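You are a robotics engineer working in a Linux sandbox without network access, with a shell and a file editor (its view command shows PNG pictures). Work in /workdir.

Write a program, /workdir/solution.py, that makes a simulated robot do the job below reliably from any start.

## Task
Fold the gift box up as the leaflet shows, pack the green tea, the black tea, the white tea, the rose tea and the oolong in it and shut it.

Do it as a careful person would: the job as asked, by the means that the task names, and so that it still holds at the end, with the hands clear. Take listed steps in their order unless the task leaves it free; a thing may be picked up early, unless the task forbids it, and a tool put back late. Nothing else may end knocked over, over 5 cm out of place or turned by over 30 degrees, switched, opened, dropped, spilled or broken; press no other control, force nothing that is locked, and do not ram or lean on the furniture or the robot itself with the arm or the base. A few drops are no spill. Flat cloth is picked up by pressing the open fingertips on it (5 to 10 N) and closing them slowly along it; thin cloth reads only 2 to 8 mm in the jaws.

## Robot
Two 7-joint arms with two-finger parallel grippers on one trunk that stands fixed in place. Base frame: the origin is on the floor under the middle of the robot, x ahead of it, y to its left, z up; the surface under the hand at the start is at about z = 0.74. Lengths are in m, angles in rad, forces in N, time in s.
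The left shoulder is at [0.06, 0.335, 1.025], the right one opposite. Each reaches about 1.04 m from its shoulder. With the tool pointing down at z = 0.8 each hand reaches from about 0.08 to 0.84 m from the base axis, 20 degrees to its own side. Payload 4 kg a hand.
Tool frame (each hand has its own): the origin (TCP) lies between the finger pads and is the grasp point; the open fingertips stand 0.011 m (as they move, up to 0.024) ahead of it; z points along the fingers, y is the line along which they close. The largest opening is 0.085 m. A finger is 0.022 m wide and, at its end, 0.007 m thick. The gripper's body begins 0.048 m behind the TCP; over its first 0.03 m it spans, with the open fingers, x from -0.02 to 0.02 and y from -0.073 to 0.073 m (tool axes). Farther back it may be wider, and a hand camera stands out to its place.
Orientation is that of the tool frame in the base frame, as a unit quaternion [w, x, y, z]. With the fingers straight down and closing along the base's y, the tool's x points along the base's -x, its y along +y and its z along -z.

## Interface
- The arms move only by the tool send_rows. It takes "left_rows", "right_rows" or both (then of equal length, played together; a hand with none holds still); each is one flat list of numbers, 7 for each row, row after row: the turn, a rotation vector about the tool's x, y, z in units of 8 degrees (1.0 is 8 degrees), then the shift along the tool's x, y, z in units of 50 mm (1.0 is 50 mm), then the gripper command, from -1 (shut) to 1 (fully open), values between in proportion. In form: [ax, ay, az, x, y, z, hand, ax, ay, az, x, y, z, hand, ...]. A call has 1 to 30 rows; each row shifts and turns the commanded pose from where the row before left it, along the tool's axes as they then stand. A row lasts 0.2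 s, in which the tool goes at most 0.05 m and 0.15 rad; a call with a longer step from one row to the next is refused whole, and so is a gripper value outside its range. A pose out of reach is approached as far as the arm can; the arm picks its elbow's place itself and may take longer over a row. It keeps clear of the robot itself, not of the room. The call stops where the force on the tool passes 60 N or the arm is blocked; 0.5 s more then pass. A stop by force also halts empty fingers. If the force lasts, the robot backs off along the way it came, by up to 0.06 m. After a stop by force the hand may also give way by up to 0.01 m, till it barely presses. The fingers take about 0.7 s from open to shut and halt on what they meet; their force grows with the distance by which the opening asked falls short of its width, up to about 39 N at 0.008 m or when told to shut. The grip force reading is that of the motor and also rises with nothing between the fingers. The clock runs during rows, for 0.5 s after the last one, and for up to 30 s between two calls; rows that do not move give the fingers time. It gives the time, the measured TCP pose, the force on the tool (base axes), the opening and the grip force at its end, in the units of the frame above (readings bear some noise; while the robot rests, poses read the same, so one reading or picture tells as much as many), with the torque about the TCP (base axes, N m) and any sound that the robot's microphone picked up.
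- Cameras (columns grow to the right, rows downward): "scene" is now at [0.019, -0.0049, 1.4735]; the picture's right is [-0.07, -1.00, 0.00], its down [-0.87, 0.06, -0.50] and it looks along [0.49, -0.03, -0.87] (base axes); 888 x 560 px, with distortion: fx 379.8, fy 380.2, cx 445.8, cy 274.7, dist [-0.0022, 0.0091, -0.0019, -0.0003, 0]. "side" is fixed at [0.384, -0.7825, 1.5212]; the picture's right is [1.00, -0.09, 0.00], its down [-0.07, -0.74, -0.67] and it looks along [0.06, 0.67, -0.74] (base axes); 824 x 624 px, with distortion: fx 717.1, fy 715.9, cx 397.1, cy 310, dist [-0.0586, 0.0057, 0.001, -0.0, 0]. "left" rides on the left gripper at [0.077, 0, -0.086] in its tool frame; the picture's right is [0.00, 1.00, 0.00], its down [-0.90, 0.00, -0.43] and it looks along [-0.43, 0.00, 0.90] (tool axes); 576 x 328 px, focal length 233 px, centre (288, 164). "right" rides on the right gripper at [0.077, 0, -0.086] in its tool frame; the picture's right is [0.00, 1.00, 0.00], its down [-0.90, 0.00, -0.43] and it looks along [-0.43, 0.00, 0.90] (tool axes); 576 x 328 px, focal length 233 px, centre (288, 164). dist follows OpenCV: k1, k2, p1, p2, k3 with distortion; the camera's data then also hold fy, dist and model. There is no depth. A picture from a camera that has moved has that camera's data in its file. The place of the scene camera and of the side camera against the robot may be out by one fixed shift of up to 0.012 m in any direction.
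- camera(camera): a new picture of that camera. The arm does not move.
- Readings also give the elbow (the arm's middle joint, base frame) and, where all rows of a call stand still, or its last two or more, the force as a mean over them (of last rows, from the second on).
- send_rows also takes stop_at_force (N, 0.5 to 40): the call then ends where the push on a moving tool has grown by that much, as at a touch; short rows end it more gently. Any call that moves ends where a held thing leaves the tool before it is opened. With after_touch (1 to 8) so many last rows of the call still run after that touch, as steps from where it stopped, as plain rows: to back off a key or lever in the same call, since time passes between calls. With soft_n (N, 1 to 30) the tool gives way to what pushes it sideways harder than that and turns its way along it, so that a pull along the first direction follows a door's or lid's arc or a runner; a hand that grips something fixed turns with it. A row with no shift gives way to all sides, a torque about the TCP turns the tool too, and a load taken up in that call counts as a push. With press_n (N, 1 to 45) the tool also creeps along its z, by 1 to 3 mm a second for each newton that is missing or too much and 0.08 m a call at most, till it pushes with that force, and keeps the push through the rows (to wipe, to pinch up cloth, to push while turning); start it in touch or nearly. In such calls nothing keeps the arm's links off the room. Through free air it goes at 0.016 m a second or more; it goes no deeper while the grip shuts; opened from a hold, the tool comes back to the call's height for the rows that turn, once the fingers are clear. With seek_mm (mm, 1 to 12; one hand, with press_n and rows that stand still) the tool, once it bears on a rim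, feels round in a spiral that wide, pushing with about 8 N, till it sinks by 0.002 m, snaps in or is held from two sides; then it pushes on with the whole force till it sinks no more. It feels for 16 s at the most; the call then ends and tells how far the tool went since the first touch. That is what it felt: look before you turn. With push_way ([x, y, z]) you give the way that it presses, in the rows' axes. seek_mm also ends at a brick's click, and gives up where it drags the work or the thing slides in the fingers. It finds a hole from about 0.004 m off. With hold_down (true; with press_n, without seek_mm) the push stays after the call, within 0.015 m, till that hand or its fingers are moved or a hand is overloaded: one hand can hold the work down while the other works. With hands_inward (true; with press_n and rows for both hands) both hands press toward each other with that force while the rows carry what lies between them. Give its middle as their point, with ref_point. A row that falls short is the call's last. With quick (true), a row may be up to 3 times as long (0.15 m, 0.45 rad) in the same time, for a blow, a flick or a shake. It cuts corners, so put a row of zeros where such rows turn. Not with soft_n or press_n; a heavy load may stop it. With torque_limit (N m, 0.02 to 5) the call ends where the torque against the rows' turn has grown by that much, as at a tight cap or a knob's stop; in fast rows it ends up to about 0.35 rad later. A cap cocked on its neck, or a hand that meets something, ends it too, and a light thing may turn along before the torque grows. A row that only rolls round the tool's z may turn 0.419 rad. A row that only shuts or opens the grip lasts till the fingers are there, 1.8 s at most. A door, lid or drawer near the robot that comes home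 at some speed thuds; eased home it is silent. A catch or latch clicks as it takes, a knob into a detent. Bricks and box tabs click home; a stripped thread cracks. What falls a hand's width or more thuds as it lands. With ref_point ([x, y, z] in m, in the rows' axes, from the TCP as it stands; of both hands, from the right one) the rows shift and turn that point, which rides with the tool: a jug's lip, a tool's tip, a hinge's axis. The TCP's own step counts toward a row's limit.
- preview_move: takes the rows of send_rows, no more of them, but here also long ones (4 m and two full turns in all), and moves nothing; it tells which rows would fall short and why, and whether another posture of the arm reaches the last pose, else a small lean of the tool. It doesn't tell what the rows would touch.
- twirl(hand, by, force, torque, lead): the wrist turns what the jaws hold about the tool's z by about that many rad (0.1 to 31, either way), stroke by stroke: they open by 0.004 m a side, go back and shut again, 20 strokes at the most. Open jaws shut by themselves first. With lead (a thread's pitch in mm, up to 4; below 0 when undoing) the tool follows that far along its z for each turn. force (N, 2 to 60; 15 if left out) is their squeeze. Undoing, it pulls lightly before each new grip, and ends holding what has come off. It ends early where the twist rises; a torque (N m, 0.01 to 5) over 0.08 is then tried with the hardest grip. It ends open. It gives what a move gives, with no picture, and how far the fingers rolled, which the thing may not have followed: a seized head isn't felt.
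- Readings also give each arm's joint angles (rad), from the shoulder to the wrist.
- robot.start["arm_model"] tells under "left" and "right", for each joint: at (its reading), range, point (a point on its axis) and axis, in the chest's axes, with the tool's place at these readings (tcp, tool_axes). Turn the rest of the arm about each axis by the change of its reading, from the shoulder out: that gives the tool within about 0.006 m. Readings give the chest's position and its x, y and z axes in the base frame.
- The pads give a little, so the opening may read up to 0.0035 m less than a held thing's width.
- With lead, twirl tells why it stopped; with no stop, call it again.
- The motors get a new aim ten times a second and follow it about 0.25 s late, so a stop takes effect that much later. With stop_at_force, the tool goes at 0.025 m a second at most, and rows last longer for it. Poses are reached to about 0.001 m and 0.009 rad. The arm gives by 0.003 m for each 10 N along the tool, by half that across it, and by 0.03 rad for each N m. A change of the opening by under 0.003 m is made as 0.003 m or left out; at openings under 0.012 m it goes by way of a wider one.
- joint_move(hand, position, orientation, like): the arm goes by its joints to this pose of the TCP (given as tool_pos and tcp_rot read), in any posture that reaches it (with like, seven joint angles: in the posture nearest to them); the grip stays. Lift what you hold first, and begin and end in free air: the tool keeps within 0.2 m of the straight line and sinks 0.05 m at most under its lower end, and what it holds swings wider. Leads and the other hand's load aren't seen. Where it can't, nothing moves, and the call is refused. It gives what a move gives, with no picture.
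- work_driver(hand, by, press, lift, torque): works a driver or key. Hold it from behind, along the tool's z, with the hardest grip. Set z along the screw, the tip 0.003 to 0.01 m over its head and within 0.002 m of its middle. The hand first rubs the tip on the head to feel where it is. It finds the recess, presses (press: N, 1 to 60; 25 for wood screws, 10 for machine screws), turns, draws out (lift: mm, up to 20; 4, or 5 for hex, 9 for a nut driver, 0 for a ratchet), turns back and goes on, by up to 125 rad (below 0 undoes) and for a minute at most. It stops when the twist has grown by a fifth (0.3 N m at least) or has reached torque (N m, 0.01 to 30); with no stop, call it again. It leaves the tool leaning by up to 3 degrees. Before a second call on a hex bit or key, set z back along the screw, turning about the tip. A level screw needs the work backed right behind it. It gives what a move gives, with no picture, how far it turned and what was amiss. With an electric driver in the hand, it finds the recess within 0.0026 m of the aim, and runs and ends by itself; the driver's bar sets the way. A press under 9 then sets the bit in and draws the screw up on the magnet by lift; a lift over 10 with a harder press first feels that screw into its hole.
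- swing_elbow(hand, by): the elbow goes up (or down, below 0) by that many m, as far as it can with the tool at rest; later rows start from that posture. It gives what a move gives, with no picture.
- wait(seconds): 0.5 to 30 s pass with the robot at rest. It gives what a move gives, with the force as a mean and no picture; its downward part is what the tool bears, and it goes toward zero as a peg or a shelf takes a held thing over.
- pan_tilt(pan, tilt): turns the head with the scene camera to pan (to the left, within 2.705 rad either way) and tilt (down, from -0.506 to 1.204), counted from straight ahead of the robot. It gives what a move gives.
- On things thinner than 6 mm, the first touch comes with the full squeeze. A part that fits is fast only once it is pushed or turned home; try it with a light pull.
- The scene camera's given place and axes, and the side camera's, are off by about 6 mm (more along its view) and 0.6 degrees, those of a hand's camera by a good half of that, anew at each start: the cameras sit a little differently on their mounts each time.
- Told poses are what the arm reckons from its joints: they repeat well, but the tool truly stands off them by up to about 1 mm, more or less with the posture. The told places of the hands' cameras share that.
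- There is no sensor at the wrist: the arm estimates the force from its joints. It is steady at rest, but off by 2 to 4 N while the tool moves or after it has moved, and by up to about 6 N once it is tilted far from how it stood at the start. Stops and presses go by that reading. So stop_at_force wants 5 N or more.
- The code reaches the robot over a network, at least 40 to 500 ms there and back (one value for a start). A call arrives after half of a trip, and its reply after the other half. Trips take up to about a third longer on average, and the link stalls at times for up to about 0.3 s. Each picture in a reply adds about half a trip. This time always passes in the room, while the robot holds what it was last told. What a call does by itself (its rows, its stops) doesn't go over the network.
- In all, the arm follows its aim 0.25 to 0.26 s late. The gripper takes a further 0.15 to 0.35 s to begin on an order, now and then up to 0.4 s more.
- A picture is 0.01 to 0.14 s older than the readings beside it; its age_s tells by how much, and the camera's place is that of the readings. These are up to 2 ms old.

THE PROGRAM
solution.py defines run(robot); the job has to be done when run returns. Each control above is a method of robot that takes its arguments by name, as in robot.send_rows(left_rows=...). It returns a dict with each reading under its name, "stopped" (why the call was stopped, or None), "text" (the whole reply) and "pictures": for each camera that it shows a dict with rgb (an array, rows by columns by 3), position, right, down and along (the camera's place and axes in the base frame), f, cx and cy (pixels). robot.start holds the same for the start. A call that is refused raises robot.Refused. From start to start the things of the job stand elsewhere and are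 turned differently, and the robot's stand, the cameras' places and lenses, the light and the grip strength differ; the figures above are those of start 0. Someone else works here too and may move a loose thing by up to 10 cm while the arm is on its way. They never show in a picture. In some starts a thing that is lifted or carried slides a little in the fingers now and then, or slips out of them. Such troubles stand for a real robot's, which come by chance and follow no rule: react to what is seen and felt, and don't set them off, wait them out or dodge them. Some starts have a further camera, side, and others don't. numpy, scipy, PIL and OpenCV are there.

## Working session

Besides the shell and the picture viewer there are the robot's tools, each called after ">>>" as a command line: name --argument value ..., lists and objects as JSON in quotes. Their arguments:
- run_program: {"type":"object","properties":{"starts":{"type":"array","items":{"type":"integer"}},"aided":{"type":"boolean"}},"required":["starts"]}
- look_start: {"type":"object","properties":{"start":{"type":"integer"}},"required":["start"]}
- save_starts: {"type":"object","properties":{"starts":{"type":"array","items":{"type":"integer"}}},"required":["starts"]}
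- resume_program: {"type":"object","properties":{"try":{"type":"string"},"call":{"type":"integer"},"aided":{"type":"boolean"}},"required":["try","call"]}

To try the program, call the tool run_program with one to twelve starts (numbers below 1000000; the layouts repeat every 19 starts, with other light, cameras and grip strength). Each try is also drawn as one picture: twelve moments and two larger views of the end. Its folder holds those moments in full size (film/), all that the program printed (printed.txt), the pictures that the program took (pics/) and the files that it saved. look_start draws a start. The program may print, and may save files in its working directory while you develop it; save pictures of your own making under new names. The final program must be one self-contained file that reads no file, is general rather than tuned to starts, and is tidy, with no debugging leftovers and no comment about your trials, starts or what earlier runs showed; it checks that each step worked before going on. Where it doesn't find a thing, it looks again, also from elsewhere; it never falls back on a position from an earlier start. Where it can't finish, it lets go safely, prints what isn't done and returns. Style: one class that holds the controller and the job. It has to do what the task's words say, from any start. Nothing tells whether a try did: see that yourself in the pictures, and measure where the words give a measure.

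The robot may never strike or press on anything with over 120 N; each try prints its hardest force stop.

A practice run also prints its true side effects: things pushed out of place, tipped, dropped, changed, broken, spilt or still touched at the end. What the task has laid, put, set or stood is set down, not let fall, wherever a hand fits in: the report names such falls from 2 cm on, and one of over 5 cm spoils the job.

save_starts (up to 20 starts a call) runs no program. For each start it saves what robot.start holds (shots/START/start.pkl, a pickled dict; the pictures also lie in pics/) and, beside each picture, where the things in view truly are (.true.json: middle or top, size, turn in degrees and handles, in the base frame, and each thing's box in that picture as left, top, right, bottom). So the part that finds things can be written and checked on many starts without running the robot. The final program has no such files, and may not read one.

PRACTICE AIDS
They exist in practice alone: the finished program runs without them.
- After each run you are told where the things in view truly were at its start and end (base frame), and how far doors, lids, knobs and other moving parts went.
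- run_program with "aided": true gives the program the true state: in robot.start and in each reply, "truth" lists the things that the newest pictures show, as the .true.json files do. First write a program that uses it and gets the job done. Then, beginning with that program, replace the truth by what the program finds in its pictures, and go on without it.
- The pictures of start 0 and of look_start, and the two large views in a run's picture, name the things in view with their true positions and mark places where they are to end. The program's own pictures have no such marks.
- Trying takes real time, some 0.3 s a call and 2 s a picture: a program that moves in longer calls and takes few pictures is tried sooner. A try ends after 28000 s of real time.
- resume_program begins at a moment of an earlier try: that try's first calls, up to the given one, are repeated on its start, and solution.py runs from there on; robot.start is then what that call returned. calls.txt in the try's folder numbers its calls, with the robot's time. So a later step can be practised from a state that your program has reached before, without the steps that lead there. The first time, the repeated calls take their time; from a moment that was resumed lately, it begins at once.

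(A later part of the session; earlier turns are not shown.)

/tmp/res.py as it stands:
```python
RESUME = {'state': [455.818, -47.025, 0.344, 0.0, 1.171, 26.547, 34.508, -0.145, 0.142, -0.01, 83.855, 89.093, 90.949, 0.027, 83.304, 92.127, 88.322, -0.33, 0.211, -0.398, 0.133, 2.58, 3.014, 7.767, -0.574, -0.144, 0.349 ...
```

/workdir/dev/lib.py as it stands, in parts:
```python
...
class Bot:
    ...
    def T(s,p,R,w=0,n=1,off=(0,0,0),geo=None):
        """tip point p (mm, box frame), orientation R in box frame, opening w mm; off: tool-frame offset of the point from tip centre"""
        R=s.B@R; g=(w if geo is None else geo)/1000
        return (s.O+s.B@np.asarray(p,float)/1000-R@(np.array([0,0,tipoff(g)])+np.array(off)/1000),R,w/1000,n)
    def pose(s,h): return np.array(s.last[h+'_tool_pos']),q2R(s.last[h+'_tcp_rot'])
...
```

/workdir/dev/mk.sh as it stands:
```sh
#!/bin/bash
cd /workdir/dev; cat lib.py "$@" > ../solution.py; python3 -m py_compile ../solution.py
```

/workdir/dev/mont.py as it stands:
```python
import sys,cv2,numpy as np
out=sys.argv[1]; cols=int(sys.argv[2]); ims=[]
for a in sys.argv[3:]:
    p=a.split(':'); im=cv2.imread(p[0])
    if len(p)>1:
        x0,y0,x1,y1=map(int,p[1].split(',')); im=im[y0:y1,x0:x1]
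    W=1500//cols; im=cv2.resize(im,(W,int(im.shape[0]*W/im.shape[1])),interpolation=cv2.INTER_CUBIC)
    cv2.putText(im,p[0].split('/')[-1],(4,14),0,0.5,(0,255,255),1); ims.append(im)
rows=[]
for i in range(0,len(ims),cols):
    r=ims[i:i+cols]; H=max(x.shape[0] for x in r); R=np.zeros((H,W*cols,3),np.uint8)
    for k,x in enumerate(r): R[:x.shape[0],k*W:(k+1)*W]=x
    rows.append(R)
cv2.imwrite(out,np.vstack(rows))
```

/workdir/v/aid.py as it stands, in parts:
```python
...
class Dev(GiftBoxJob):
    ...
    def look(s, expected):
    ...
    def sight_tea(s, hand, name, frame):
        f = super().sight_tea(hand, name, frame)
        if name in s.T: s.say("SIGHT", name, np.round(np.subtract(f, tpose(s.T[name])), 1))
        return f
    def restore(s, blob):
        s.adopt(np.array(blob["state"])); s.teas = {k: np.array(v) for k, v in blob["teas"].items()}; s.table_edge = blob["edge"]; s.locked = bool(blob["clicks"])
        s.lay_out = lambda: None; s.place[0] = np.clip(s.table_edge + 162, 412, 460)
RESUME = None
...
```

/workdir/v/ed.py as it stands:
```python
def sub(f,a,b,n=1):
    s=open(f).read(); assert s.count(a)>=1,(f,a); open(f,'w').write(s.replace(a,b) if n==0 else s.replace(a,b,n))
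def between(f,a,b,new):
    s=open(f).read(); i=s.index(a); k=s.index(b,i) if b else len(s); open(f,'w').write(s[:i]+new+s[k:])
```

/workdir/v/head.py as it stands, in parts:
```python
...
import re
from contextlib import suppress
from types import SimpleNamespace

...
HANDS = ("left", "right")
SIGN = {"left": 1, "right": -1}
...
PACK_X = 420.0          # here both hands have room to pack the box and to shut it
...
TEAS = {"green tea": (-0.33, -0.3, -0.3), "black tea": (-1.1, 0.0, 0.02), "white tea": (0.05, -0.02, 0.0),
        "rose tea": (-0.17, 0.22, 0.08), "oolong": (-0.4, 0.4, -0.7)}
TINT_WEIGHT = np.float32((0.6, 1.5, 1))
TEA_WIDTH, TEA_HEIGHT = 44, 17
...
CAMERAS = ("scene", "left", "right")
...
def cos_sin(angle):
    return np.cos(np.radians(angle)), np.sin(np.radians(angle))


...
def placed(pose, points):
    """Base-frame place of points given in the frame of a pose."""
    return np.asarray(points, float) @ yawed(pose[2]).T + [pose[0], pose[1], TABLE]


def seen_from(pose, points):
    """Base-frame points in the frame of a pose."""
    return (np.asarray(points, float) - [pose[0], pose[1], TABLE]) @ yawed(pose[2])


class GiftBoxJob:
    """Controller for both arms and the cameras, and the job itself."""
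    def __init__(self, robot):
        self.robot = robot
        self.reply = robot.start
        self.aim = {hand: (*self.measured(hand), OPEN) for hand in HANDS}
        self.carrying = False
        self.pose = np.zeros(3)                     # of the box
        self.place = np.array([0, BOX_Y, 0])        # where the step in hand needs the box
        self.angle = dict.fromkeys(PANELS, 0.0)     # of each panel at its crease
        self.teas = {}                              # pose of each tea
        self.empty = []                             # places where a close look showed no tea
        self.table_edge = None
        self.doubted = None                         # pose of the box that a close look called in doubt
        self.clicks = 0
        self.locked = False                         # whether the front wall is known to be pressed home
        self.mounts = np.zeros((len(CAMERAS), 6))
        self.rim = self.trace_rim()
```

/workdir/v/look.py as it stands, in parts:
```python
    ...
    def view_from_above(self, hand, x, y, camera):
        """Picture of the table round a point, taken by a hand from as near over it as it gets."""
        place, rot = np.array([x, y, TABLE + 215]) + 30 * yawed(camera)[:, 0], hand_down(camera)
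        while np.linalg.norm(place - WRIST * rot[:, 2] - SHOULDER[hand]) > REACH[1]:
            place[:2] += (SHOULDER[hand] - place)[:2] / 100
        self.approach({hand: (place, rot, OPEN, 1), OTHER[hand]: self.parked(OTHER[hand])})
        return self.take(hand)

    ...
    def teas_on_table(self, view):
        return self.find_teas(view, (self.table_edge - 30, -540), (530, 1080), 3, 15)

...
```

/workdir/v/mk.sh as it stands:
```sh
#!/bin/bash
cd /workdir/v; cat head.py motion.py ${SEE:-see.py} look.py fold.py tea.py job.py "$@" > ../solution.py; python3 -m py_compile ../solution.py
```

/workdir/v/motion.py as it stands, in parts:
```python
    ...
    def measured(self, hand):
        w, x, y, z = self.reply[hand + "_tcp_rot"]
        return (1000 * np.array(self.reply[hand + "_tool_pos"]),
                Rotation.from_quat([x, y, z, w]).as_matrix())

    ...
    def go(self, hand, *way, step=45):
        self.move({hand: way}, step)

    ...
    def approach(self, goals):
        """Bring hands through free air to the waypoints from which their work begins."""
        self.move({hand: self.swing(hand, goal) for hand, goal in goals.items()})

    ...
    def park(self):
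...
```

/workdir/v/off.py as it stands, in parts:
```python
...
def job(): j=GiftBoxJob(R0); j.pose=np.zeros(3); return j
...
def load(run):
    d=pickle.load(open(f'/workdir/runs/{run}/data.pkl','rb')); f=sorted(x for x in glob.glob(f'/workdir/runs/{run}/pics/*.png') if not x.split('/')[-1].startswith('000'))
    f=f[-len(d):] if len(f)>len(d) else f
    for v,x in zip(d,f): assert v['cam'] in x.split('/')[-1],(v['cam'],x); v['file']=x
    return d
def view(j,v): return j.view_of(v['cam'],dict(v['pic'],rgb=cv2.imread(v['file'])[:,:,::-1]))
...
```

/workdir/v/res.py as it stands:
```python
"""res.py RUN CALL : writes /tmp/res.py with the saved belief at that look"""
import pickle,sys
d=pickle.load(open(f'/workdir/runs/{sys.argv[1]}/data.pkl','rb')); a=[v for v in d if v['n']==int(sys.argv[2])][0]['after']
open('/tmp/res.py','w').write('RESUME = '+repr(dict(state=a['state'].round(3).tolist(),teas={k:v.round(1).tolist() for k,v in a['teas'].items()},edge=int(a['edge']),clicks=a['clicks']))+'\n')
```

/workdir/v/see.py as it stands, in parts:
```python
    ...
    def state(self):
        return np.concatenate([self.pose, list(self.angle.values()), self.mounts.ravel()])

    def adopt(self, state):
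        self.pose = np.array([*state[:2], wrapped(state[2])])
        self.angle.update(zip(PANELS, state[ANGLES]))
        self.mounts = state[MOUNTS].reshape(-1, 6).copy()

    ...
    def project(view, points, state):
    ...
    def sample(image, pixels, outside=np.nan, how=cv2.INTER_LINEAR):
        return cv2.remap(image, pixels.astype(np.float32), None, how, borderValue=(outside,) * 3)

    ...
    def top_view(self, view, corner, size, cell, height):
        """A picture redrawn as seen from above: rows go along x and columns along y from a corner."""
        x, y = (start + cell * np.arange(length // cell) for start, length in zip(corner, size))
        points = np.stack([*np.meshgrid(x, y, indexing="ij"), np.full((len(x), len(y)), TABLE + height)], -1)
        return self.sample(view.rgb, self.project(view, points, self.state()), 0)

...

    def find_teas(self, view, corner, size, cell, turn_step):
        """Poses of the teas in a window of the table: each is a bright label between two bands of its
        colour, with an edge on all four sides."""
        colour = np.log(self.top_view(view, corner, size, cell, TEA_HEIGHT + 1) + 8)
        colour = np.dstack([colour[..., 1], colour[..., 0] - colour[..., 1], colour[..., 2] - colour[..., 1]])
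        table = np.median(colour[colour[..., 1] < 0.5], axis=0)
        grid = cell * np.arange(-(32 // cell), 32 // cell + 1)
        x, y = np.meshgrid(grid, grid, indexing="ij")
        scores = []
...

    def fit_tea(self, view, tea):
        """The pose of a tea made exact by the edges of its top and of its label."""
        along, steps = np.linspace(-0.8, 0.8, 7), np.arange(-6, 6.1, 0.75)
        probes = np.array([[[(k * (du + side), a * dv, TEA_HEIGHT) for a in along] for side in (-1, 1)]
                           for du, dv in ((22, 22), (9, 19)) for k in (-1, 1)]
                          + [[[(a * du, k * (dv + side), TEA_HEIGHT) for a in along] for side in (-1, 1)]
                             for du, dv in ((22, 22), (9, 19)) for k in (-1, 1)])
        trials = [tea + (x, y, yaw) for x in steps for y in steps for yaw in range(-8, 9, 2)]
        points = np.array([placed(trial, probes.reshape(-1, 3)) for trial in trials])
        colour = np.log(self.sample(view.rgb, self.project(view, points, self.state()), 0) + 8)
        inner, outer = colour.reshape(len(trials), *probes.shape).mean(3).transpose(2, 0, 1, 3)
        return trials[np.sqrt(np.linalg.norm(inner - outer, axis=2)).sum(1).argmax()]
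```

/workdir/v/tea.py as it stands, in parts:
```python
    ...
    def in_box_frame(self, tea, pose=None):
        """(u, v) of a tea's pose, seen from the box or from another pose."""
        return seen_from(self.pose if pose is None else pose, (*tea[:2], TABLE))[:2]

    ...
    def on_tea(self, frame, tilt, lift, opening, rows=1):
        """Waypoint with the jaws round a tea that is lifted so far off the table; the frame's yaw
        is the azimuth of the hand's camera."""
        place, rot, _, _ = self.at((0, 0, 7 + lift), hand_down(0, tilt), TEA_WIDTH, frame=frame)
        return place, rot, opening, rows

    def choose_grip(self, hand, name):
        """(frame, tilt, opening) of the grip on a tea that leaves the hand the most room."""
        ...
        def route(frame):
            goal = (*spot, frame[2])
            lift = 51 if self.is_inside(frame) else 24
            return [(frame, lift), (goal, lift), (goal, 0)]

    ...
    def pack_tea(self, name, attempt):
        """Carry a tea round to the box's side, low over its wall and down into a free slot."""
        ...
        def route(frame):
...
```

```bash
cd /workdir && grep -n "LOOK" runs/079_start33/log.txt | cut -c1-150; cat v/off.py | head -50
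```

```text
14:LOOK 26 36s q0.98 [508.9 -78.2  19.9] err[-0.1 -0.2 -0.1] 
22:LOOK 37 52s q0.99 [460.2 -56.4   0.3] err[0.2 0.6 0.3] 
44:LOOK 68 103s q0.95 [456.4 -55.2   0. ] err[-0.6  0.8  0. ] rs=84 rfe=-19 rbe=-16
58:LOOK 85 135s q0.93 [454.5 -55.9  -0. ] err[-0.5  0.1 -0. ] ls=83 lfe=-16 lbe=-13 rs=84 rfe=-19 rbe=-16/-19
75:LOOK 105 178s q0.92 [453.9 -56.1  -0. ] err[-0.1  0.9 -0. ] ls=83 lfe=92 lbe=88/91 rs=83 rfe=-19 rbe=-16/-19
94:LOOK 127 220s q0.93 [452.9 -52.   -0.8] err[-0.1  1.   0.2] ls=83 lfe=92 lbe=88/91 rs=84 rfe=92 rbe=91
115:LOOK 151 260s q0.91 [454.  -48.3  -0.8] err[-0.   0.7  0.2] A=3 B=24 C=34/12 ls=83 lfe=92 lbe=88/91 rs=84 rfe=92 rbe=91
151:LOOK 190 324s q0.89 [453.2 -50.4  -1. ] err[-0.8 -0.4 -0. ] A=89 B=73/90 C=36/90 ls=86/89 lfe=92 lbe=88/91 rs=88 rfe=92 rbe=91
167:LOOK 209 358s q0.90 [449.6 -50.8  -1. ] err[-0.4  0.2  0. ] A=89 B=90 C=90 ls=87 lfe=92 lbe=88 rs=89 rfe=92 rbe=91 rw=87
183:LOOK 228 392s q0.89 [447.  -49.4  -1.2] err[-0.  -0.4 -0.2] A=89 B=90 C=90 ls=87 lfe=92 lbe=88/91 lw=90 rs=89 rfe=92 rbe=91 rw=87
191:LOOK 238 406s q0.87 [378.1 -54.4   0.2] err[-0.9  0.6  0.2] A=89 B=90 C=90 ls=87 lfe=92 lbe=88/91 lw=90 rs=88 rfe=92 rbe=91 rw=87
205:LOOK 255 432s q0.88 [376.4 -49.8  -0.3] err[ 0.4  0.2 -0.3] A=88 B=90 C=90 F=62 ls=87 lfe=92 lbe=88/91 lw=90 rs=89 rfe=92 rbe=91 rw=87
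216:LOOK 269 460s q0.84 [418.9 -55.5  -0.3] err[ 0.9  0.5 -0.3] A=87 B=90 C=90 D=42 E=5 F=60 ls=87 lfe=92 lbe=88 lw=90 rs=89 rfe=92 rbe=91 rw=87
223:LOOK 278 474s q0.86 [418.7 -55.7  -0.3] err[ 0.7  0.3 -0.3] A=87 B=90 C=90 D=42 E=5 F=60 ls=87 lfe=92 lbe=89 lw=90 rs=89 rfe=92 rbe=91 rw=87
236:LOOK 292 495s q0.84 [418.6 -55.7  -0.2] err[ 0.6  0.3 -0.2] A=87 B=90 C=90 D=42 E=5 F=60 ls=87 lfe=92 lbe=89 lw=91 rs=89 rfe=92 rbe=91 rw=87
249:LOOK 306 518s q0.82 [418.4 -55.8  -0.2] err[ 0.4  0.2 -0.2] A=87 B=90 C=90 D=42 E=5 F=60 ls=87 lfe=92 lbe=89 lw=91 rs=88 rfe=92 rbe=92 rw=87
262:LOOK 320 540s q0.85 [418.8 -55.6  -0.2] err[ 0.8  0.4 -0.2] A=87 B=90 C=90 D=42 E=5 F=60 ls=87/89 lfe=92 lbe=89 lw=91 rs=89 rfe=92 rbe=92 rw=87
275:LOOK 334 560s q0.87 [418.7 -55.7  -0.2] err[ 0.7  0.3 -0.2] A=87 B=90 C=90 D=42 E=5 F=61 ls=87 lfe=92 lbe=89 lw=91 rs=89 rfe=92 rbe=92 rw=87
288:LOOK 348 580s q0.85 [418.9 -55.8  -0.2] err[ 0.9  0.2 -0.2] A=87 B=90 C=90 D=42 E=5 F=61 ls=87 lfe=92 lbe=89 lw=91 rs=89 rfe=92 rbe=92 rw=87
310:LOOK 373 622s q0.77 [416.2 -55.2   0.1] err[1.2 0.8 0.1] A=87 B=90 C=90 D=88 E=91 F=128 ls=87 lfe=92 lbe=89 lw=91 rs=89 rfe=92 rbe=92 rw=87 !white
"""offline harness: builds the class from the parts"""
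import pickle,json,time,glob,sys
exec("".join(open('/workdir/v/'+f).read() for f in ('head.py','motion.py','see.py','look.py','fold.py','tea.py','job.py')))
np.set_printoptions(precision=1,suppress=True,linewidth=200)
class R0: start=pickle.load(open('/workdir/shots/0/start.pkl','rb')); Refused=KeyError
def job(): j=GiftBoxJob(R0); j.pose=np.zeros(3); return j
def things(t): return {x['name']:x for x in (t['things'] if isinstance(t,dict) else t)}
def tpose(t,k=0): return np.array([1000*t['centre'][0],1000*t['centre'][1],t['yaw']+k])

SHORT = {"front wall": "A", "wall top": "B", "inner wall": "C", "back wall": "D", "lid": "E", "flap": "F"}
def short(n): return SHORT.get(n) or "".join(w[0] for w in n.split())
def hinge_name(n): return n[9:].replace("lid wing", "wing").replace("lid flap", "flap")
def load(run):
    d=pickle.load(open(f'/workdir/runs/{run}/data.pkl','rb')); f=sorted(x for x in glob.glob(f'/workdir/runs/{run}/pics/*.png') if not x.split('/')[-1].startswith('000'))
    f=f[-len(d):] if len(f)>len(d) else f
    for v,x in zip(d,f): assert v['cam'] in x.split('/')[-1],(v['cam'],x); v['file']=x
    return d
def view(j,v): return j.view_of(v['cam'],dict(v['pic'],rgb=cv2.imread(v['file'])[:,:,::-1]))
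def overlay(j,v,state=None,z=1):
    state=j.state() if state is None else state
    im=cv2.resize(v.rgb.astype(np.uint8),None,fx=2,fy=2,interpolation=cv2.INTER_CUBIC); L=j.draw(v,state,j.panel_frames(state)); m=((L>0)&(L<255)).astype(np.uint8)
    e=cv2.morphologyEx(L,cv2.MORPH_GRADIENT,np.ones((2,2)))>0; im2=im.copy(); im2[e]=(0,255,255)
    ys,xs=np.nonzero(L); a,b,c,d=max(ys.min()-15,0),ys.max()+15,max(xs.min()-15,0),xs.max()+15
    return im[a:b,c:d],im2[a:b,c:d]
def sheet(ims,cols,out='/tmp/m.png'):
    H=max(i.shape[0] for i in ims); W=max(i.shape[1] for i in ims); R=-(-len(ims)//cols); S=np.zeros((R*H,cols*W,3),np.uint8)
    for k,i in enumerate(ims): S[k//cols*H:k//cols*H+i.shape[0],k%cols*W:k%cols*W+i.shape[1]]=i
    cv2.imwrite(out,S[:,:,::-1])
```

```bash
cd /workdir && python3 v/res.py 079_start33 278 && cat > /tmp/drop.py <<'E'

DROP = {"green tea": 100, "black tea": 85, "rose tea": -104, "oolong": -80, "white tea": 45}
class Drop(Dev):
    def move_tea(s, hand, name, route):
        if name not in DROP: return super().move_tea(hand, name, route)
        v = DROP.pop(name)
        frame, tilt, opening = s.choose_grip(hand, name)
        s.approach({hand: s.on_tea(frame, tilt, 120, opening)})
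        for lift in (65, 19):
            s.go(hand, s.on_tea(frame, tilt, lift, opening, 2), step=25)
            frame = s.sight_tea(hand, name, frame)
        s.go(hand, s.on_tea(frame, tilt, 19, opening), s.on_tea(frame, tilt, 0, opening, 2), s.on_tea(frame, tilt, 0, 40, 5))
        *way, (goal, floor) = route(frame)
        u = {"green tea": 35, "black tea": -29, "rose tea": 35, "oolong": -29, "white tea": 3}[name]
        spot = (*placed(s.pose, (u, v, 0))[:2], goal[2])
        s.go(hand, *(s.on_tea(p, tilt, l, 40) for p, l in way[:-1]), s.on_tea(spot, tilt, 51, 40), step=30)
        s.go(hand, s.on_tea(spot, tilt, 51, 50, 5), s.on_tea(spot, tilt, 120, 50))
def run(robot):
    j = Drop(robot); j.restore(RESUME); j.place[0] = PACK_X
    for name in list(DROP):
        j.pack_tea(name, 0); j.park()
    j.look({})
    for n in TEAS:
        if n in j.T: print(n, np.round(seen_from(j.pose, 1000 * np.array(j.T[n]["centre"]))), {k: v for k, v in j.T[n].items() if k not in ("name", "centre", "box")})
    print(j.last_line)
    for hand in HANDS: j.view_from_above(hand, *placed(j.pose, (0, 70 * SIGN[hand], 0))[:2], 180 + 90 * SIGN[hand])
E
v/mk.sh aid.py /tmp/res.py /tmp/drop.py
```

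```text
(no output)
```

>>> resume_program --try "079_start33" --call 278 --aided true

```text
start 33: the program ran to its end; ended at 569 s after 53 calls; force stops 0; side effects: green tea was let fall 4 cm into its place; black tea was let fall 3 cm into its place; white tea was let fall 4 cm into its place; rose tea was let fall 4 cm into its place; oolong was let fall 4 cm into its place; picture: runs/080_start33/film.png
truly, at the start (base frame, m): gift box middle [0.509, -0.078, 0.741], turned -70.0 degrees; green tea middle [0.388, 0.137, 0.748], turned -101.0 degrees; gift box inside top [0.511, -0.078, 0.743], turned -70.0 degrees; black tea middle [0.615, 0.236, 0.748], turned 62.0 degrees; white tea middle [0.449, 0.278, 0.748], turned -16.0 degrees; rose tea middle [0.41, -0.363, 0.748], turned 94.0 degrees; oolong middle [0.49, -0.346, 0.748], turned 177.0 degrees; gift box left back ear middle [0.567, 0.063, 0.741], turned to 0.0 degrees (shut 90.0, open 0.0); gift box right side middle [0.547, -0.185, 0.741], turned to 0.0 degrees (shut 90.0, open 0.0); gift box right front ear middle [0.448, -0.221, 0.741], turned to -0.0 degrees (shut 90.0, open 0.0); gift box left side middle [0.471, 0.028, 0.741], turned to 0.0 degrees (shut 90.0, open 0.0); gift box left lid wing middle [0.666, 0.088, 0.741], turned to 0.0 degrees (shut 90.0, open 0.0); gift box front wall middle [0.412, -0.114, 0.741], turned to -0.0 degrees (shut 90.0, open 0.0); gift box wall top middle [0.388, -0.122, 0.741], turned to -0.0 degrees (shut 90.0, open 0.0); gift box right back ear middle [0.644, -0.15, 0.741], turned to 0.0 degrees (shut 90.0, open 0.0); gift box inner wall middle [0.365, -0.13, 0.741], turned to 0.0 degrees (shut 90.0, open 0.0)
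truly, at the end (base frame, m): 
truly, parts that move: gift box left back ear turns from 90 (shut) to 0 (open) degrees: 0 at the start, -37.1 to 161.3 on the way, 90.6 at the end; gift box right side turns from 90 (shut) to 0 (open) degrees: 0 at the start, -0.1 to 151 on the way, 89.1 at the end; gift box right front ear turns from 90 (shut) to 0 (open) degrees: -0 at the start, -45.4 to 168.1 on the way, 89.5 at the end; gift box left side turns from 90 (shut) to 0 (open) degrees: 0 at the start, 0 to 148.9 on the way, 89.1 at the end; gift box left lid wing turns from 90 (shut) to 0 (open) degrees: 0 at the start, 0 to 158.7 on the way, 90.8 at the end; gift box front wall turns from 90 (shut) to 0 (open) degrees: -0 at the start, -0 to 90.6 on the way, 89.3 at the end; gift box wall top turns from 90 (shut) to 0 (open) degrees: -0 at the start, -0.6 to 98.1 on the way, 89.4 at the end; gift box right back ear turns from 90 (shut) to 0 (open) degrees: 0 at the start, -45.3 to 165.5 on the way, 92.3 at the end
LOOK 49 562s q0.78 [418.6 -55.4  -0.3] A=88 B=90 C=90 D=42 E=5 F=60 ls=87 lfe=92 lbe=89 lw=90 rs=89 rfe=92 rbe=91 rw=87
```

```bash
cd /workdir && ls runs/080_start33/pics | tail -12; f=$(ls runs/080_start33/pics/*.png | tail -5); python3 dev/mont.py /tmp/m.png 2 $(ls runs/080_start33/pics/*_scene.png | tail -1):300,150,620,380 $(ls runs/080_start33/pics/*.png | tail -4); tail -8 runs/080_start33/log.txt | cut -c1-200; python3 - <<'E'
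import pickle
d=pickle.load(open('/workdir/runs/080_start33/data.pkl','rb'))
for v in d[-5:]: print(v['n'],v['cam'],[(t['name'],t['centre']) for t in v['truth'] if 'tea' in t['name'] or 'ool' in t['name']])
E
```

```text
364_left.json
364_left.png
370_scene.json
370_scene.png
371_left.json
371_left.png
372_right.json
372_right.png
374_left.json
374_left.png
376_right.json
376_right.png
43 555s move_tea |l [4,46,59] F[0,1,-1] w44 g21 j[-0.2,0.2,0.8,0.6]   
44 558s move_tea |l [4,46,128] F[-1,-1,0] w50 g0 j[-0.3,0.2,1.0,0.7]   
45 561s park   
46 562s park   
LOOK 49 562s q0.78 [418.6 -55.4  -0.3] A=88 B=90 C=90 D=42 E=5 F=60 ls=87 lfe=92 lbe=89 lw=90 rs=89 rfe=92 rbe=91 rw=87
JOINTS [-0.9, 0.8, -0.9, 1.9, -0.5, 1.0, 2.1] [-1.3, 1.5, -1.7, 1.7, 0.5, 1.3, 1.2]
50 566s view_from_above   
52 569s view_from_above   
47 scene []
48 left []
49 right []
51 left []
53 right []
```

View /tmp/m.png

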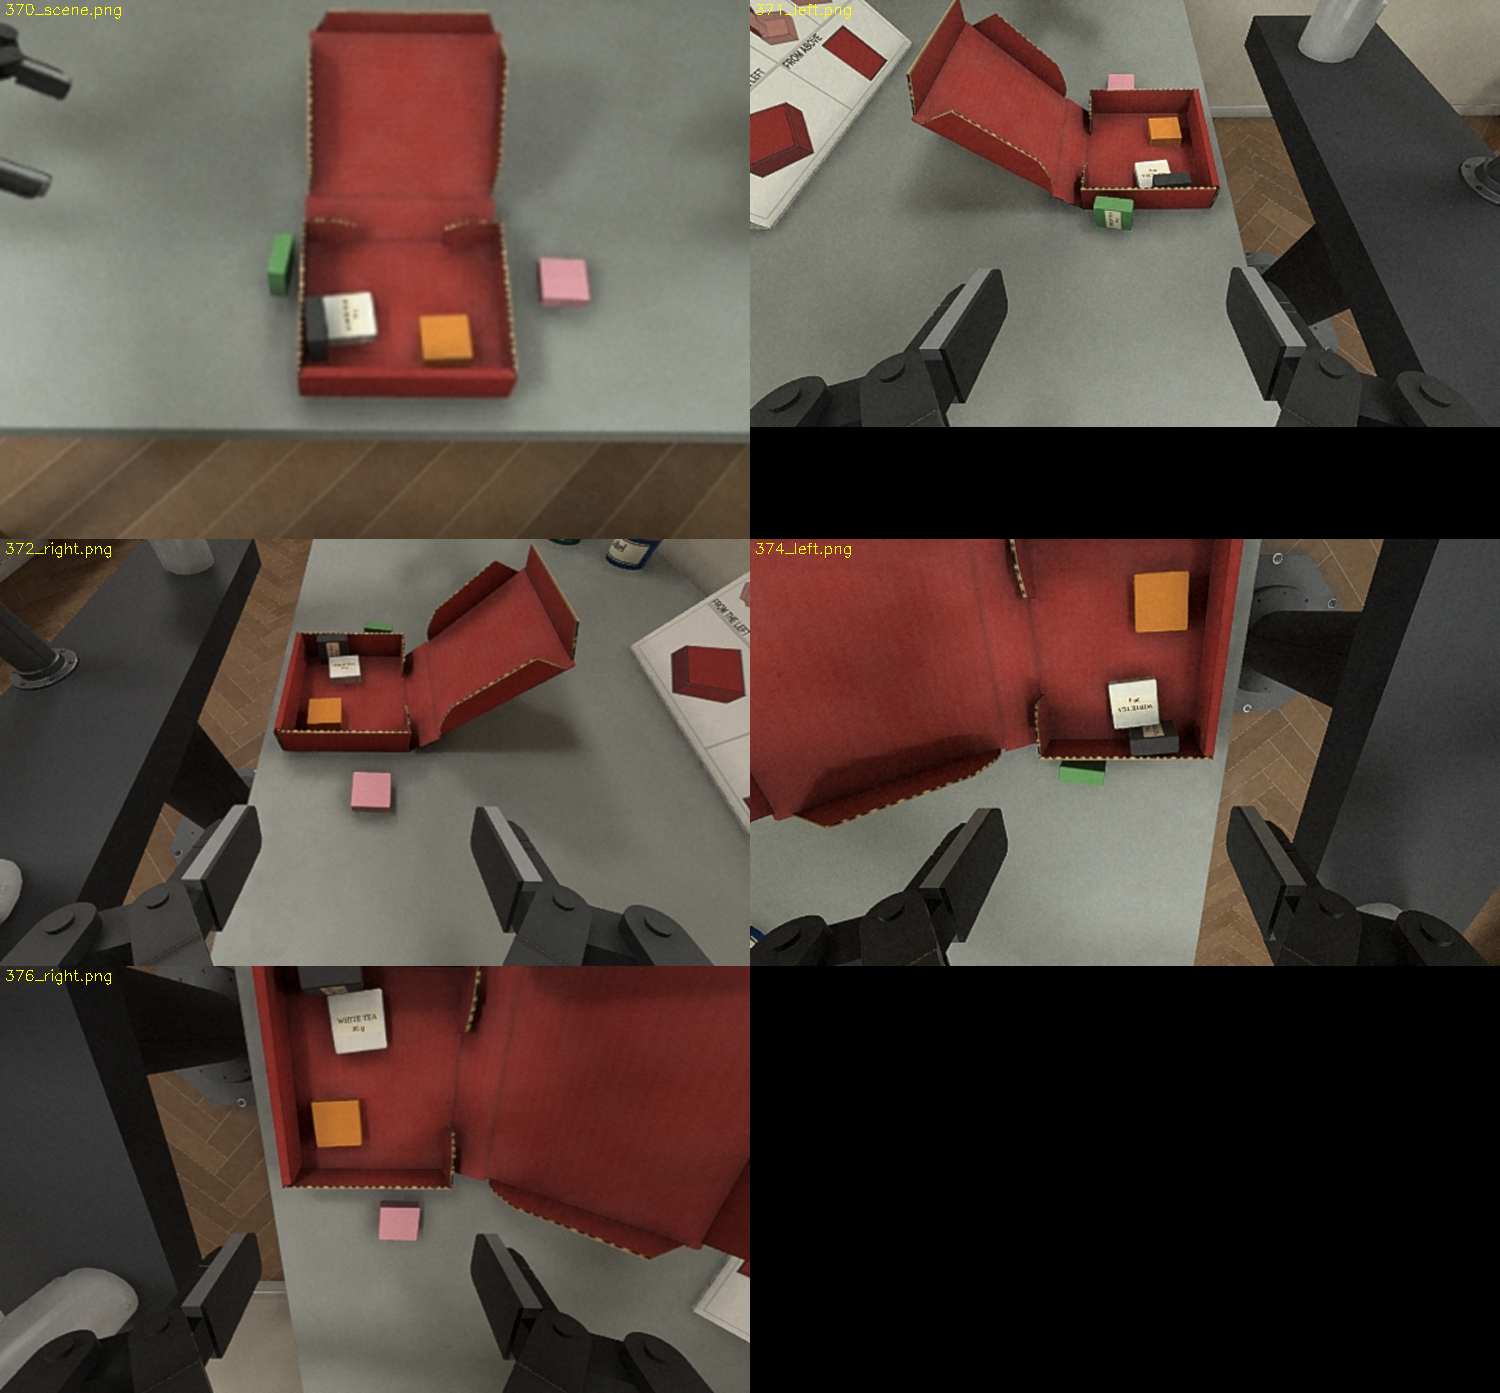

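```bash
cd /workdir/v; cp /tmp/drop.py drop.py; mkdir -p bak079 && cp head.py motion.py see.py look.py fold.py tea.py job.py aid.py bak079/; python3 --version; grep -n "tea" see.py look.py tea.py job.py motion.py | grep -v '"""' | wc -l; python3 - <<'E'
import pickle,collections
d=pickle.load(open('/workdir/runs/080_start33/data.pkl','rb'))
print([(v['n'],v['cam'],v['tag']) for v in d])
E
ls ../runs/080_start33/pics/*.png | wc -l
```

```text
Python 3.13.15
62
[(3, 'left', 'sight_tea'), (5, 'left', 'sight_tea'), (12, 'left', 'sight_tea'), (14, 'left', 'sight_tea'), (21, 'right', 'sight_tea'), (23, 'right', 'sight_tea'), (30, 'right', 'sight_tea'), (32, 'right', 'sight_tea'), (39, 'left', 'sight_tea'), (41, 'left', 'sight_tea'), (47, 'scene', 'look'), (48, 'left', 'look'), (49, 'right', 'look'), (51, 'left', 'view_from_above'), (53, 'right', 'view_from_above')]
16
```

```bash
cd /workdir/v && python3 - <<'E'
from ed import *
sub('head.py','from contextlib import suppress\n','from collections import namedtuple\nfrom contextlib import suppress\nfrom math import dist\n')
sub('head.py','''SLOTS = ''','''# How a tea may lie: the height of its top, and half the sides of the rectangles that show on it.
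LIES = {"face up": (TEA_HEIGHT, [(22, 22), (9, 19)]), "face down": (TEA_HEIGHT, [(22, 22)]),
        "on edge": (TEA_WIDTH, [(8.5, 22)])}
Tea = namedtuple("Tea", "x y yaw lie")
SLOTS = ''')
sub('motion.py','''        self.empty = [] ''','''        self.dropped = set()                        # teas that may have tumbled
        self.white = np.tile(np.float32((5.3, 0, 0)), (len(CAMERAS), 1))    # labels' colour in each camera
        self.empty = [] ''')
between('see.py','    def find_teas(',None,'''    def colours_from_above(self, view, corner, size, cell, height):
        """Log brightness, red/green and blue/green in a window of the table, and its pixels' places."""
        red, green, blue = np.log(self.top_view(view, corner, size, cell, height + 1) + 8).transpose(2, 0, 1)
        return np.dstack([green, red - green, blue - green]), corner + cell * np.dstack(np.indices(red.shape))

    @staticmethod
    def mean_colour(colour, cell, yaw, *patches):
        """Mean colour of some rectangles (u, v, du, dv) that lie round each pixel, turned by yaw."""
        grid = cell * np.arange(-(32 // cell), 32 // cell + 1)
        (x, y), (c, s) = np.meshgrid(grid, grid, indexing="ij"), cos_sin(yaw)
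        kernel = sum(np.clip((du - abs(c * x + s * y - u)) / cell + 0.5, 0, 1)
                     * np.clip((dv - abs(c * y - s * x - v)) / cell + 0.5, 0, 1) for u, v, du, dv in patches)
        return cv2.filter2D(colour, -1, (kernel / kernel.sum()).astype(np.float32))

    @staticmethod
    def tea_score(rims, bands, tint):
        """How much like a tea a place looks, given the steps of colour at its four sides and its
        tint at some spots."""
        edges = np.linalg.norm(rims, axis=3)
        edges /= edges + 0.15
        miss = np.linalg.norm((bands - np.float32(tint)) * TINT_WEIGHT, axis=3).max(0)
        return edges.min(0) + edges.mean(0) - 2 * np.maximum(miss, 0.12)

    def rule_out(self, scores, places):
        """Spoil the scores of places off the table, and of those twice found empty."""
        refuted = sum(np.linalg.norm(places - place, axis=2) < 20 for place in self.empty)
        depth = places[..., 0] - self.table_edge
        scores[..., (depth < 0) | (depth > 470) | (refuted > 1)] = -9
        return scores

    def find_teas(self, view, corner, size, cell, turn_step):
        """The teas in a window of the table: each is a bright label between two bands of its
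        colour, with an edge on all four sides."""
        colour, places = self.colours_from_above(view, corner, size, cell, TEA_HEIGHT)
        table = np.median(colour[colour[..., 1] < 0.5], axis=0)
        scores, labels, found = [], [], {}
        for yaw in range(0, 180, turn_step):
            mean = partial(self.mean_colour, colour, cell, yaw)
            label = mean((0, 0, 8, 16))
            bands = [mean((u, -12, 3.5, 6), (u, 12, 3.5, 6)) - label for u in (-17, 17)]
            rims = [mean((20 * k, 0, 2, 19)) - mean((24 * k, 0, 2, 19)) for k in (-1, 1)]
            rims += [mean((-16, 20 * k, 5, 2), (16, 20 * k, 5, 2))
                     - mean((-16, 24 * k, 5, 2), (16, 24 * k, 5, 2)) for k in (-1, 1)]
            dull = (2 * np.clip(table[0] - 0.1 - label[..., 0], 0, 1)
                    + np.linalg.norm(label[..., 1:] - table[1:], axis=2))
            scores.append([self.tea_score(rims, bands, tint) - dull for tint in TEAS.values()])
            labels.append(label)
        scores = self.rule_out(np.array(scores), places)
        for _ in TEAS:
            turns, kind, row, column = np.unravel_index(scores.argmax(), scores.shape)
            name = list(TEAS)[kind]
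            if scores.max() > 0.72 - 0.7 * np.linalg.norm(TEAS[name] * TINT_WEIGHT):
                if not found:
                    self.white[view.index] = labels[turns][row, column]
                found[name] = Tea(*places[row, column], turns * turn_step, "face up")
                scores[:, :, np.linalg.norm(places - places[row, column], axis=2) < 36] = -9
            scores[:, kind] = -9
        return found

    def find_tumbled(self, view, name, corner, size, lies):
        """A tea whose label does not show: a plain rectangle of its colour, or None."""
        best, found = 0.3, None
        for lie in lies:
            height, [(du, dv)] = LIES[lie]
            colour, places = self.colours_from_above(view, corner, size, 2, height)
            colour -= self.white[view.index]
            scores = []
            for yaw in range(0, 180, 10):
                mean = partial(self.mean_colour, colour, 2, yaw)
                bands = [mean((u * du, v * dv, du / 4, dv / 4)) for u in (-0.5, 0.5) for v in (-0.6, 0, 0.6)]
                rims = [mean((k * (du - 2), 0, 2, dv - 3)) - mean((k * (du + 2), 0, 2, dv - 3)) for k in (-1, 1)]
                rims += [mean((0, k * (dv - 2), du - 3, 2)) - mean((0, k * (dv + 2), du - 3, 2)) for k in (-1, 1)]
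                scores.append(self.tea_score(rims, bands, TEAS[name]))
            scores = self.rule_out(np.array(scores), places)
            for other in self.teas.keys() - {name}:
                scores[:, np.linalg.norm(places - self.teas[other][:2], axis=2) < 25] = -9
            turns, row, column = np.unravel_index(scores.argmax(), scores.shape)
            if scores.max() > best:
                best, found = scores.max(), Tea(*places[row, column], 10 * turns, lie)
        return found

    def fit_tea(self, view, tea):
        """The pose of a tea made exact by the edges of its top and of its label."""
        height, rectangles = LIES[tea.lie]
        along, steps = np.linspace(-0.8, 0.8, 7), np.arange(-6, 6.1, 0.75)
        probes = np.array([[[(k * (du + side), a * dv, height) for a in along] for side in (-1, 1)]
                           for du, dv in rectangles for k in (-1, 1)]
                          + [[[(a * du, k * (dv + side), height) for a in along] for side in (-1, 1)]
                             for du, dv in rectangles for k in (-1, 1)])
        trials = [np.add(tea[:3], (x, y, yaw)) for x in steps for y in steps for yaw in range(-8, 9, 2)]
        points = np.array([placed(trial, probes.reshape(-1, 3)) for trial in trials])
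        colour = np.log(self.sample(view.rgb, self.project(view, points, self.state()), 0) + 8)
        inner, outer = colour.reshape(len(trials), *probes.shape).mean(3).transpose(2, 0, 1, 3)
        return trials[np.sqrt(np.linalg.norm(inner - outer, axis=2)).sum(1).argmax()]

''')
sub('head.py','from math import dist\n','from functools import partial\nfrom math import dist\n')
E
tail -5 bak079/see.py | cat -A | tail -3; head -3 look.py
cat > t16.py <<'E'
from off import *
import sys
def run(name):
    d=load(name); j=job(); j.table_edge=295
    for v in d:
        j.adopt(v['state']); vw=view(j,v)
        if v['tag']=='sight_tea':
            p=1000*np.array(v['read'][v['cam']+'_tool_pos']); f=j.find_teas(vw,p[:2]-75,(150,150),2,10); print(v['n'],v['cam'],list(f),j.white[vw.index].round(2).tolist())
        elif v['cam']=='scene': j.teas=j.teas_on_table(vw); print(j.teas,j.white[0].round(2).tolist())
        elif v['tag']=='view_from_above':
            c=j.pose[:2]-200; t=time.time(); print(v['cam'],j.find_teas(vw,c,(400,400),2,15),j.white[vw.index].round(2).tolist())
            for n in TEAS:
              for lie in ('face down','on edge'):
                r=j.find_tumbled(vw,n,c,(400,400),[lie]); print('  ',n,lie,r and (j.in_box_frame(r).round().tolist(),int(r.yaw)),round(float(j.dbg),2))
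            print(time.time()-t)
import inspect
src=open('see.py').read()
i=src.index('    def find_tumbled'); k=src.index('    def fit_tea')
exec('class X:\n'+src[i:k].replace('            if scores.max() > best:','            self.dbg=scores.max()\n            if scores.max() > best:')); GiftBoxJob.find_tumbled=X.find_tumbled
run(sys.argv[1])
E
python3 t16.py 080_start33
```

```text
        inner, outer = colour.reshape(len(trials), *probes.shape).mean(3).transpose(2, 0, 1, 3)$
        return trials[np.sqrt(np.linalg.norm(inner - outer, axis=2)).sum(1).argmax()]$
$
    # ------------------------------------------------------------------ looking

    def spread(self, place, panels=(), mounts=0):Traceback (most recent call last):
  File "<stdin>", line 8, in <module>
  File "/workdir/v/ed.py", line 2, in sub
    s=open(f).read(); assert s.count(a)>=1,(f,a); open(f,'w').write(s.replace(a,b) if n==0 else s.replace(a,b,n))
                             ^^^^^^^^^^^^^
AssertionError: ('motion.py', '        self.empty = [] ')
Traceback (most recent call last):
  File "/workdir/v/t16.py", line 18, in <module>
    i=src.index('    def find_tumbled'); k=src.index('    def fit_tea')
ValueError: substring not found
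```

```bash
cd /workdir/v && grep -n "self.empty = " *.py | grep -v sol_; python3 - <<'E'
from ed import *
sub('head.py','''        self.empty = [] ''','''        self.dropped = set()                        # teas that may have tumbled
        self.white = np.tile(np.float32((5.3, 0, 0)), (len(CAMERAS), 1))    # labels' colour in each camera
        self.empty = [] ''')
between('see.py','    def find_teas(',None,'''    def colours_from_above(self, view, corner, size, cell, height):
        """Log brightness, red/green and blue/green in a window of the table, and its pixels' places."""
        red, green, blue = np.log(self.top_view(view, corner, size, cell, height + 1) + 8).transpose(2, 0, 1)
        return np.dstack([green, red - green, blue - green]), corner + cell * np.dstack(np.indices(red.shape))

    @staticmethod
    def mean_colour(colour, cell, yaw, *patches):
        """Mean colour of some rectangles (u, v, du, dv) that lie round each pixel, turned by yaw."""
        grid = cell * np.arange(-(32 // cell), 32 // cell + 1)
        (x, y), (c, s) = np.meshgrid(grid, grid, indexing="ij"), cos_sin(yaw)
        kernel = sum(np.clip((du - abs(c * x + s * y - u)) / cell + 0.5, 0, 1)
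                     * np.clip((dv - abs(c * y - s * x - v)) / cell + 0.5, 0, 1) for u, v, du, dv in patches)
        return cv2.filter2D(colour, -1, (kernel / kernel.sum()).astype(np.float32))

    @staticmethod
    def tea_score(rims, bands, tint):
        """How much like a tea a place looks, given the steps of colour at its four sides and its
        tint at some spots."""
        edges = np.linalg.norm(rims, axis=3)
        edges /= edges + 0.15
        miss = np.linalg.norm((bands - np.float32(tint)) * TINT_WEIGHT, axis=3).max(0)
        return edges.min(0) + edges.mean(0) - 2 * np.maximum(miss, 0.12)

    def rule_out(self, scores, places):
        """Spoil the scores of places off the table, and of those twice found empty."""
        refuted = sum(np.linalg.norm(places - place, axis=2) < 20 for place in self.empty)
        depth = places[..., 0] - self.table_edge
        scores[..., (depth < 0) | (depth > 470) | (refuted > 1)] = -9
        return scores

    def find_teas(self, view, corner, size, cell, turn_step):
        """The teas in a window of the table: each is a bright label between two bands of its
        colour, with an edge on all four sides."""
        colour, places = self.colours_from_above(view, corner, size, cell, TEA_HEIGHT)
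        table = np.median(colour[colour[..., 1] < 0.5], axis=0)
        scores, labels, found = [], [], {}
        for yaw in range(0, 180, turn_step):
            mean = partial(self.mean_colour, colour, cell, yaw)
            label = mean((0, 0, 8, 16))
            bands = [mean((u, -12, 3.5, 6), (u, 12, 3.5, 6)) - label for u in (-17, 17)]
            rims = [mean((20 * k, 0, 2, 19)) - mean((24 * k, 0, 2, 19)) for k in (-1, 1)]
            rims += [mean((-16, 20 * k, 5, 2), (16, 20 * k, 5, 2))
                     - mean((-16, 24 * k, 5, 2), (16, 24 * k, 5, 2)) for k in (-1, 1)]
            dull = (2 * np.clip(table[0] - 0.1 - label[..., 0], 0, 1)
                    + np.linalg.norm(label[..., 1:] - table[1:], axis=2))
            scores.append([self.tea_score(rims, bands, tint) - dull for tint in TEAS.values()])
            labels.append(label)
        scores = self.rule_out(np.array(scores), places)
        for _ in TEAS:
            turns, kind, row, column = np.unravel_index(scores.argmax(), scores.shape)
            name = list(TEAS)[kind]
            if scores.max() > 0.72 - 0.7 * np.linalg.norm(TEAS[name] * TINT_WEIGHT):
                if not found:
                    self.white[view.index] = labels[turns][row, column]
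                found[name] = Tea(*places[row, column], turns * turn_step, "face up")
                scores[:, :, np.linalg.norm(places - places[row, column], axis=2) < 36] = -9
            scores[:, kind] = -9
        return found

    def find_tumbled(self, view, name, corner, size, lies):
        """A tea whose label does not show: a plain rectangle of its colour, or None."""
        best, found = 0.3, None
        for lie in lies:
            height, [(du, dv)] = LIES[lie]
            colour, places = self.colours_from_above(view, corner, size, 2, height)
            colour -= self.white[view.index]
            scores = []
            for yaw in range(0, 180, 10):
                mean = partial(self.mean_colour, colour, 2, yaw)
                bands = [mean((u * du, v * dv, du / 4, dv / 4)) for u in (-0.5, 0.5) for v in (-0.6, 0, 0.6)]
                rims = [mean((k * (du - 2), 0, 2, dv - 3)) - mean((k * (du + 2), 0, 2, dv - 3)) for k in (-1, 1)]
                rims += [mean((0, k * (dv - 2), du - 3, 2)) - mean((0, k * (dv + 2), du - 3, 2)) for k in (-1, 1)]
                scores.append(self.tea_score(rims, bands, TEAS[name]))
            scores = self.rule_out(np.array(scores), places)
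            for other in self.teas.keys() - {name}:
                scores[:, np.linalg.norm(places - self.teas[other][:2], axis=2) < 25] = -9
            turns, row, column = np.unravel_index(scores.argmax(), scores.shape)
            if scores.max() > best:
                best, found = scores.max(), Tea(*places[row, column], 10 * turns, lie)
        return found

    def fit_tea(self, view, tea):
        """The pose of a tea made exact by the edges of its top and of its label."""
        height, rectangles = LIES[tea.lie]
        along, steps = np.linspace(-0.8, 0.8, 7), np.arange(-6, 6.1, 0.75)
        probes = np.array([[[(k * (du + side), a * dv, height) for a in along] for side in (-1, 1)]
                           for du, dv in rectangles for k in (-1, 1)]
                          + [[[(a * du, k * (dv + side), height) for a in along] for side in (-1, 1)]
                             for du, dv in rectangles for k in (-1, 1)])
        trials = [np.add(tea[:3], (x, y, yaw)) for x in steps for y in steps for yaw in range(-8, 9, 2)]
        points = np.array([placed(trial, probes.reshape(-1, 3)) for trial in trials])
        colour = np.log(self.sample(view.rgb, self.project(view, points, self.state()), 0) + 8)
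        inner, outer = colour.reshape(len(trials), *probes.shape).mean(3).transpose(2, 0, 1, 3)
        return trials[np.sqrt(np.linalg.norm(inner - outer, axis=2)).sum(1).argmax()]

''')
sub('head.py','from math import dist\n','from functools import partial\nfrom math import dist\n')
E
python3 t16.py 080_start33
```

```text
head.py:148:        self.empty = []                             # places where a close look showed no tea
3 left ['green tea', 'black tea'] [5.349999904632568, 0.009999999776482582, -0.1599999964237213]
5 left ['green tea', 'black tea'] [5.25, 0.029999999329447746, -0.1599999964237213]
12 left ['black tea'] [5.289999961853027, 0.019999999552965164, -0.1599999964237213]
14 left ['black tea', 'white tea'] [5.079999923706055, 0.019999999552965164, -0.1599999964237213]
21 right ['rose tea'] [5.210000038146973, 0.07000000029802322, -0.1599999964237213]
23 right ['rose tea', 'oolong'] [5.110000133514404, 0.07000000029802322, -0.1599999964237213]
30 right ['oolong'] [5.159999847412109, 0.07999999821186066, -0.17000000178813934]
32 right ['oolong'] [4.829999923706055, 0.07999999821186066, -0.20000000298023224]
39 left ['white tea', 'black tea'] [5.440000057220459, 0.009999999776482582, -0.10000000149011612]
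41 left ['white tea', 'black tea'] [5.360000133514404, 0.019999999552965164, -0.11999999731779099]
{'white tea': Tea(x=np.int64(409), y=np.int64(-6), yaw=np.int64(15), lie='face up')} [5.340000152587891, 0.009999999776482582, -0.11999999731779099]
left {'white tea': Tea(x=np.float64(408.5989882004788), y=np.float64(-7.445078211845214), yaw=np.int64(90), lie='face up'), 'rose tea': Tea(x=np.float64(388.5989882004788), y=np.float64(30.554921788154786), yaw=np.int64(105), lie='face up')} [5.320000171661377, 0.029999999329447746, -0.15000000596046448]
   green tea face down None -0.1
   green tea on edge ([39.0, 110.0], 80) 1.09
   black tea face down ([-30.0, 88.0], 110) 0.99
   black tea on edge ([-30.0, 80.0], 100) 1.05
   white tea face down ([-10.0, 48.0], 10) 1.53
   white tea on edge ([-10.0, 50.0], 100) 1.12
   rose tea face down None 0.12
   rose tea on edge None 0.23
   oolong face down ([-32.0, -38.0], 0) 1.48
   oolong on edge ([-30.0, -34.0], 60) 0.95
10.844120979309082
right {'white tea': Tea(x=np.float64(408.5989882004788), y=np.float64(-5.445078211845214), yaw=np.int64(0), lie='face up'), 'black tea': Tea(x=np.float64(302.5989882004788), y=np.float64(20.554921788154786), yaw=np.int64(60), lie='face up')} [5.099999904632568, 0.05999999865889549, -0.11999999731779099]
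   green tea face down None -0.19
   green tea on edge None -0.16
   black tea face down ([137.0, -187.0], 40) 0.55
   black tea on edge ([-26.0, 76.0], 90) 0.97
   white tea face down ([-10.0, 48.0], 10) 1.53
   white tea on edge ([-8.0, 40.0], 100) 1.05
   rose tea face down ([31.0, -150.0], 0) 1.06
   rose tea on edge ([33.0, -132.0], 140) 0.54
   oolong face down ([-32.0, -36.0], 0) 1.43
   oolong on edge ([-30.0, -36.0], 120) 0.94
10.538926839828491
```

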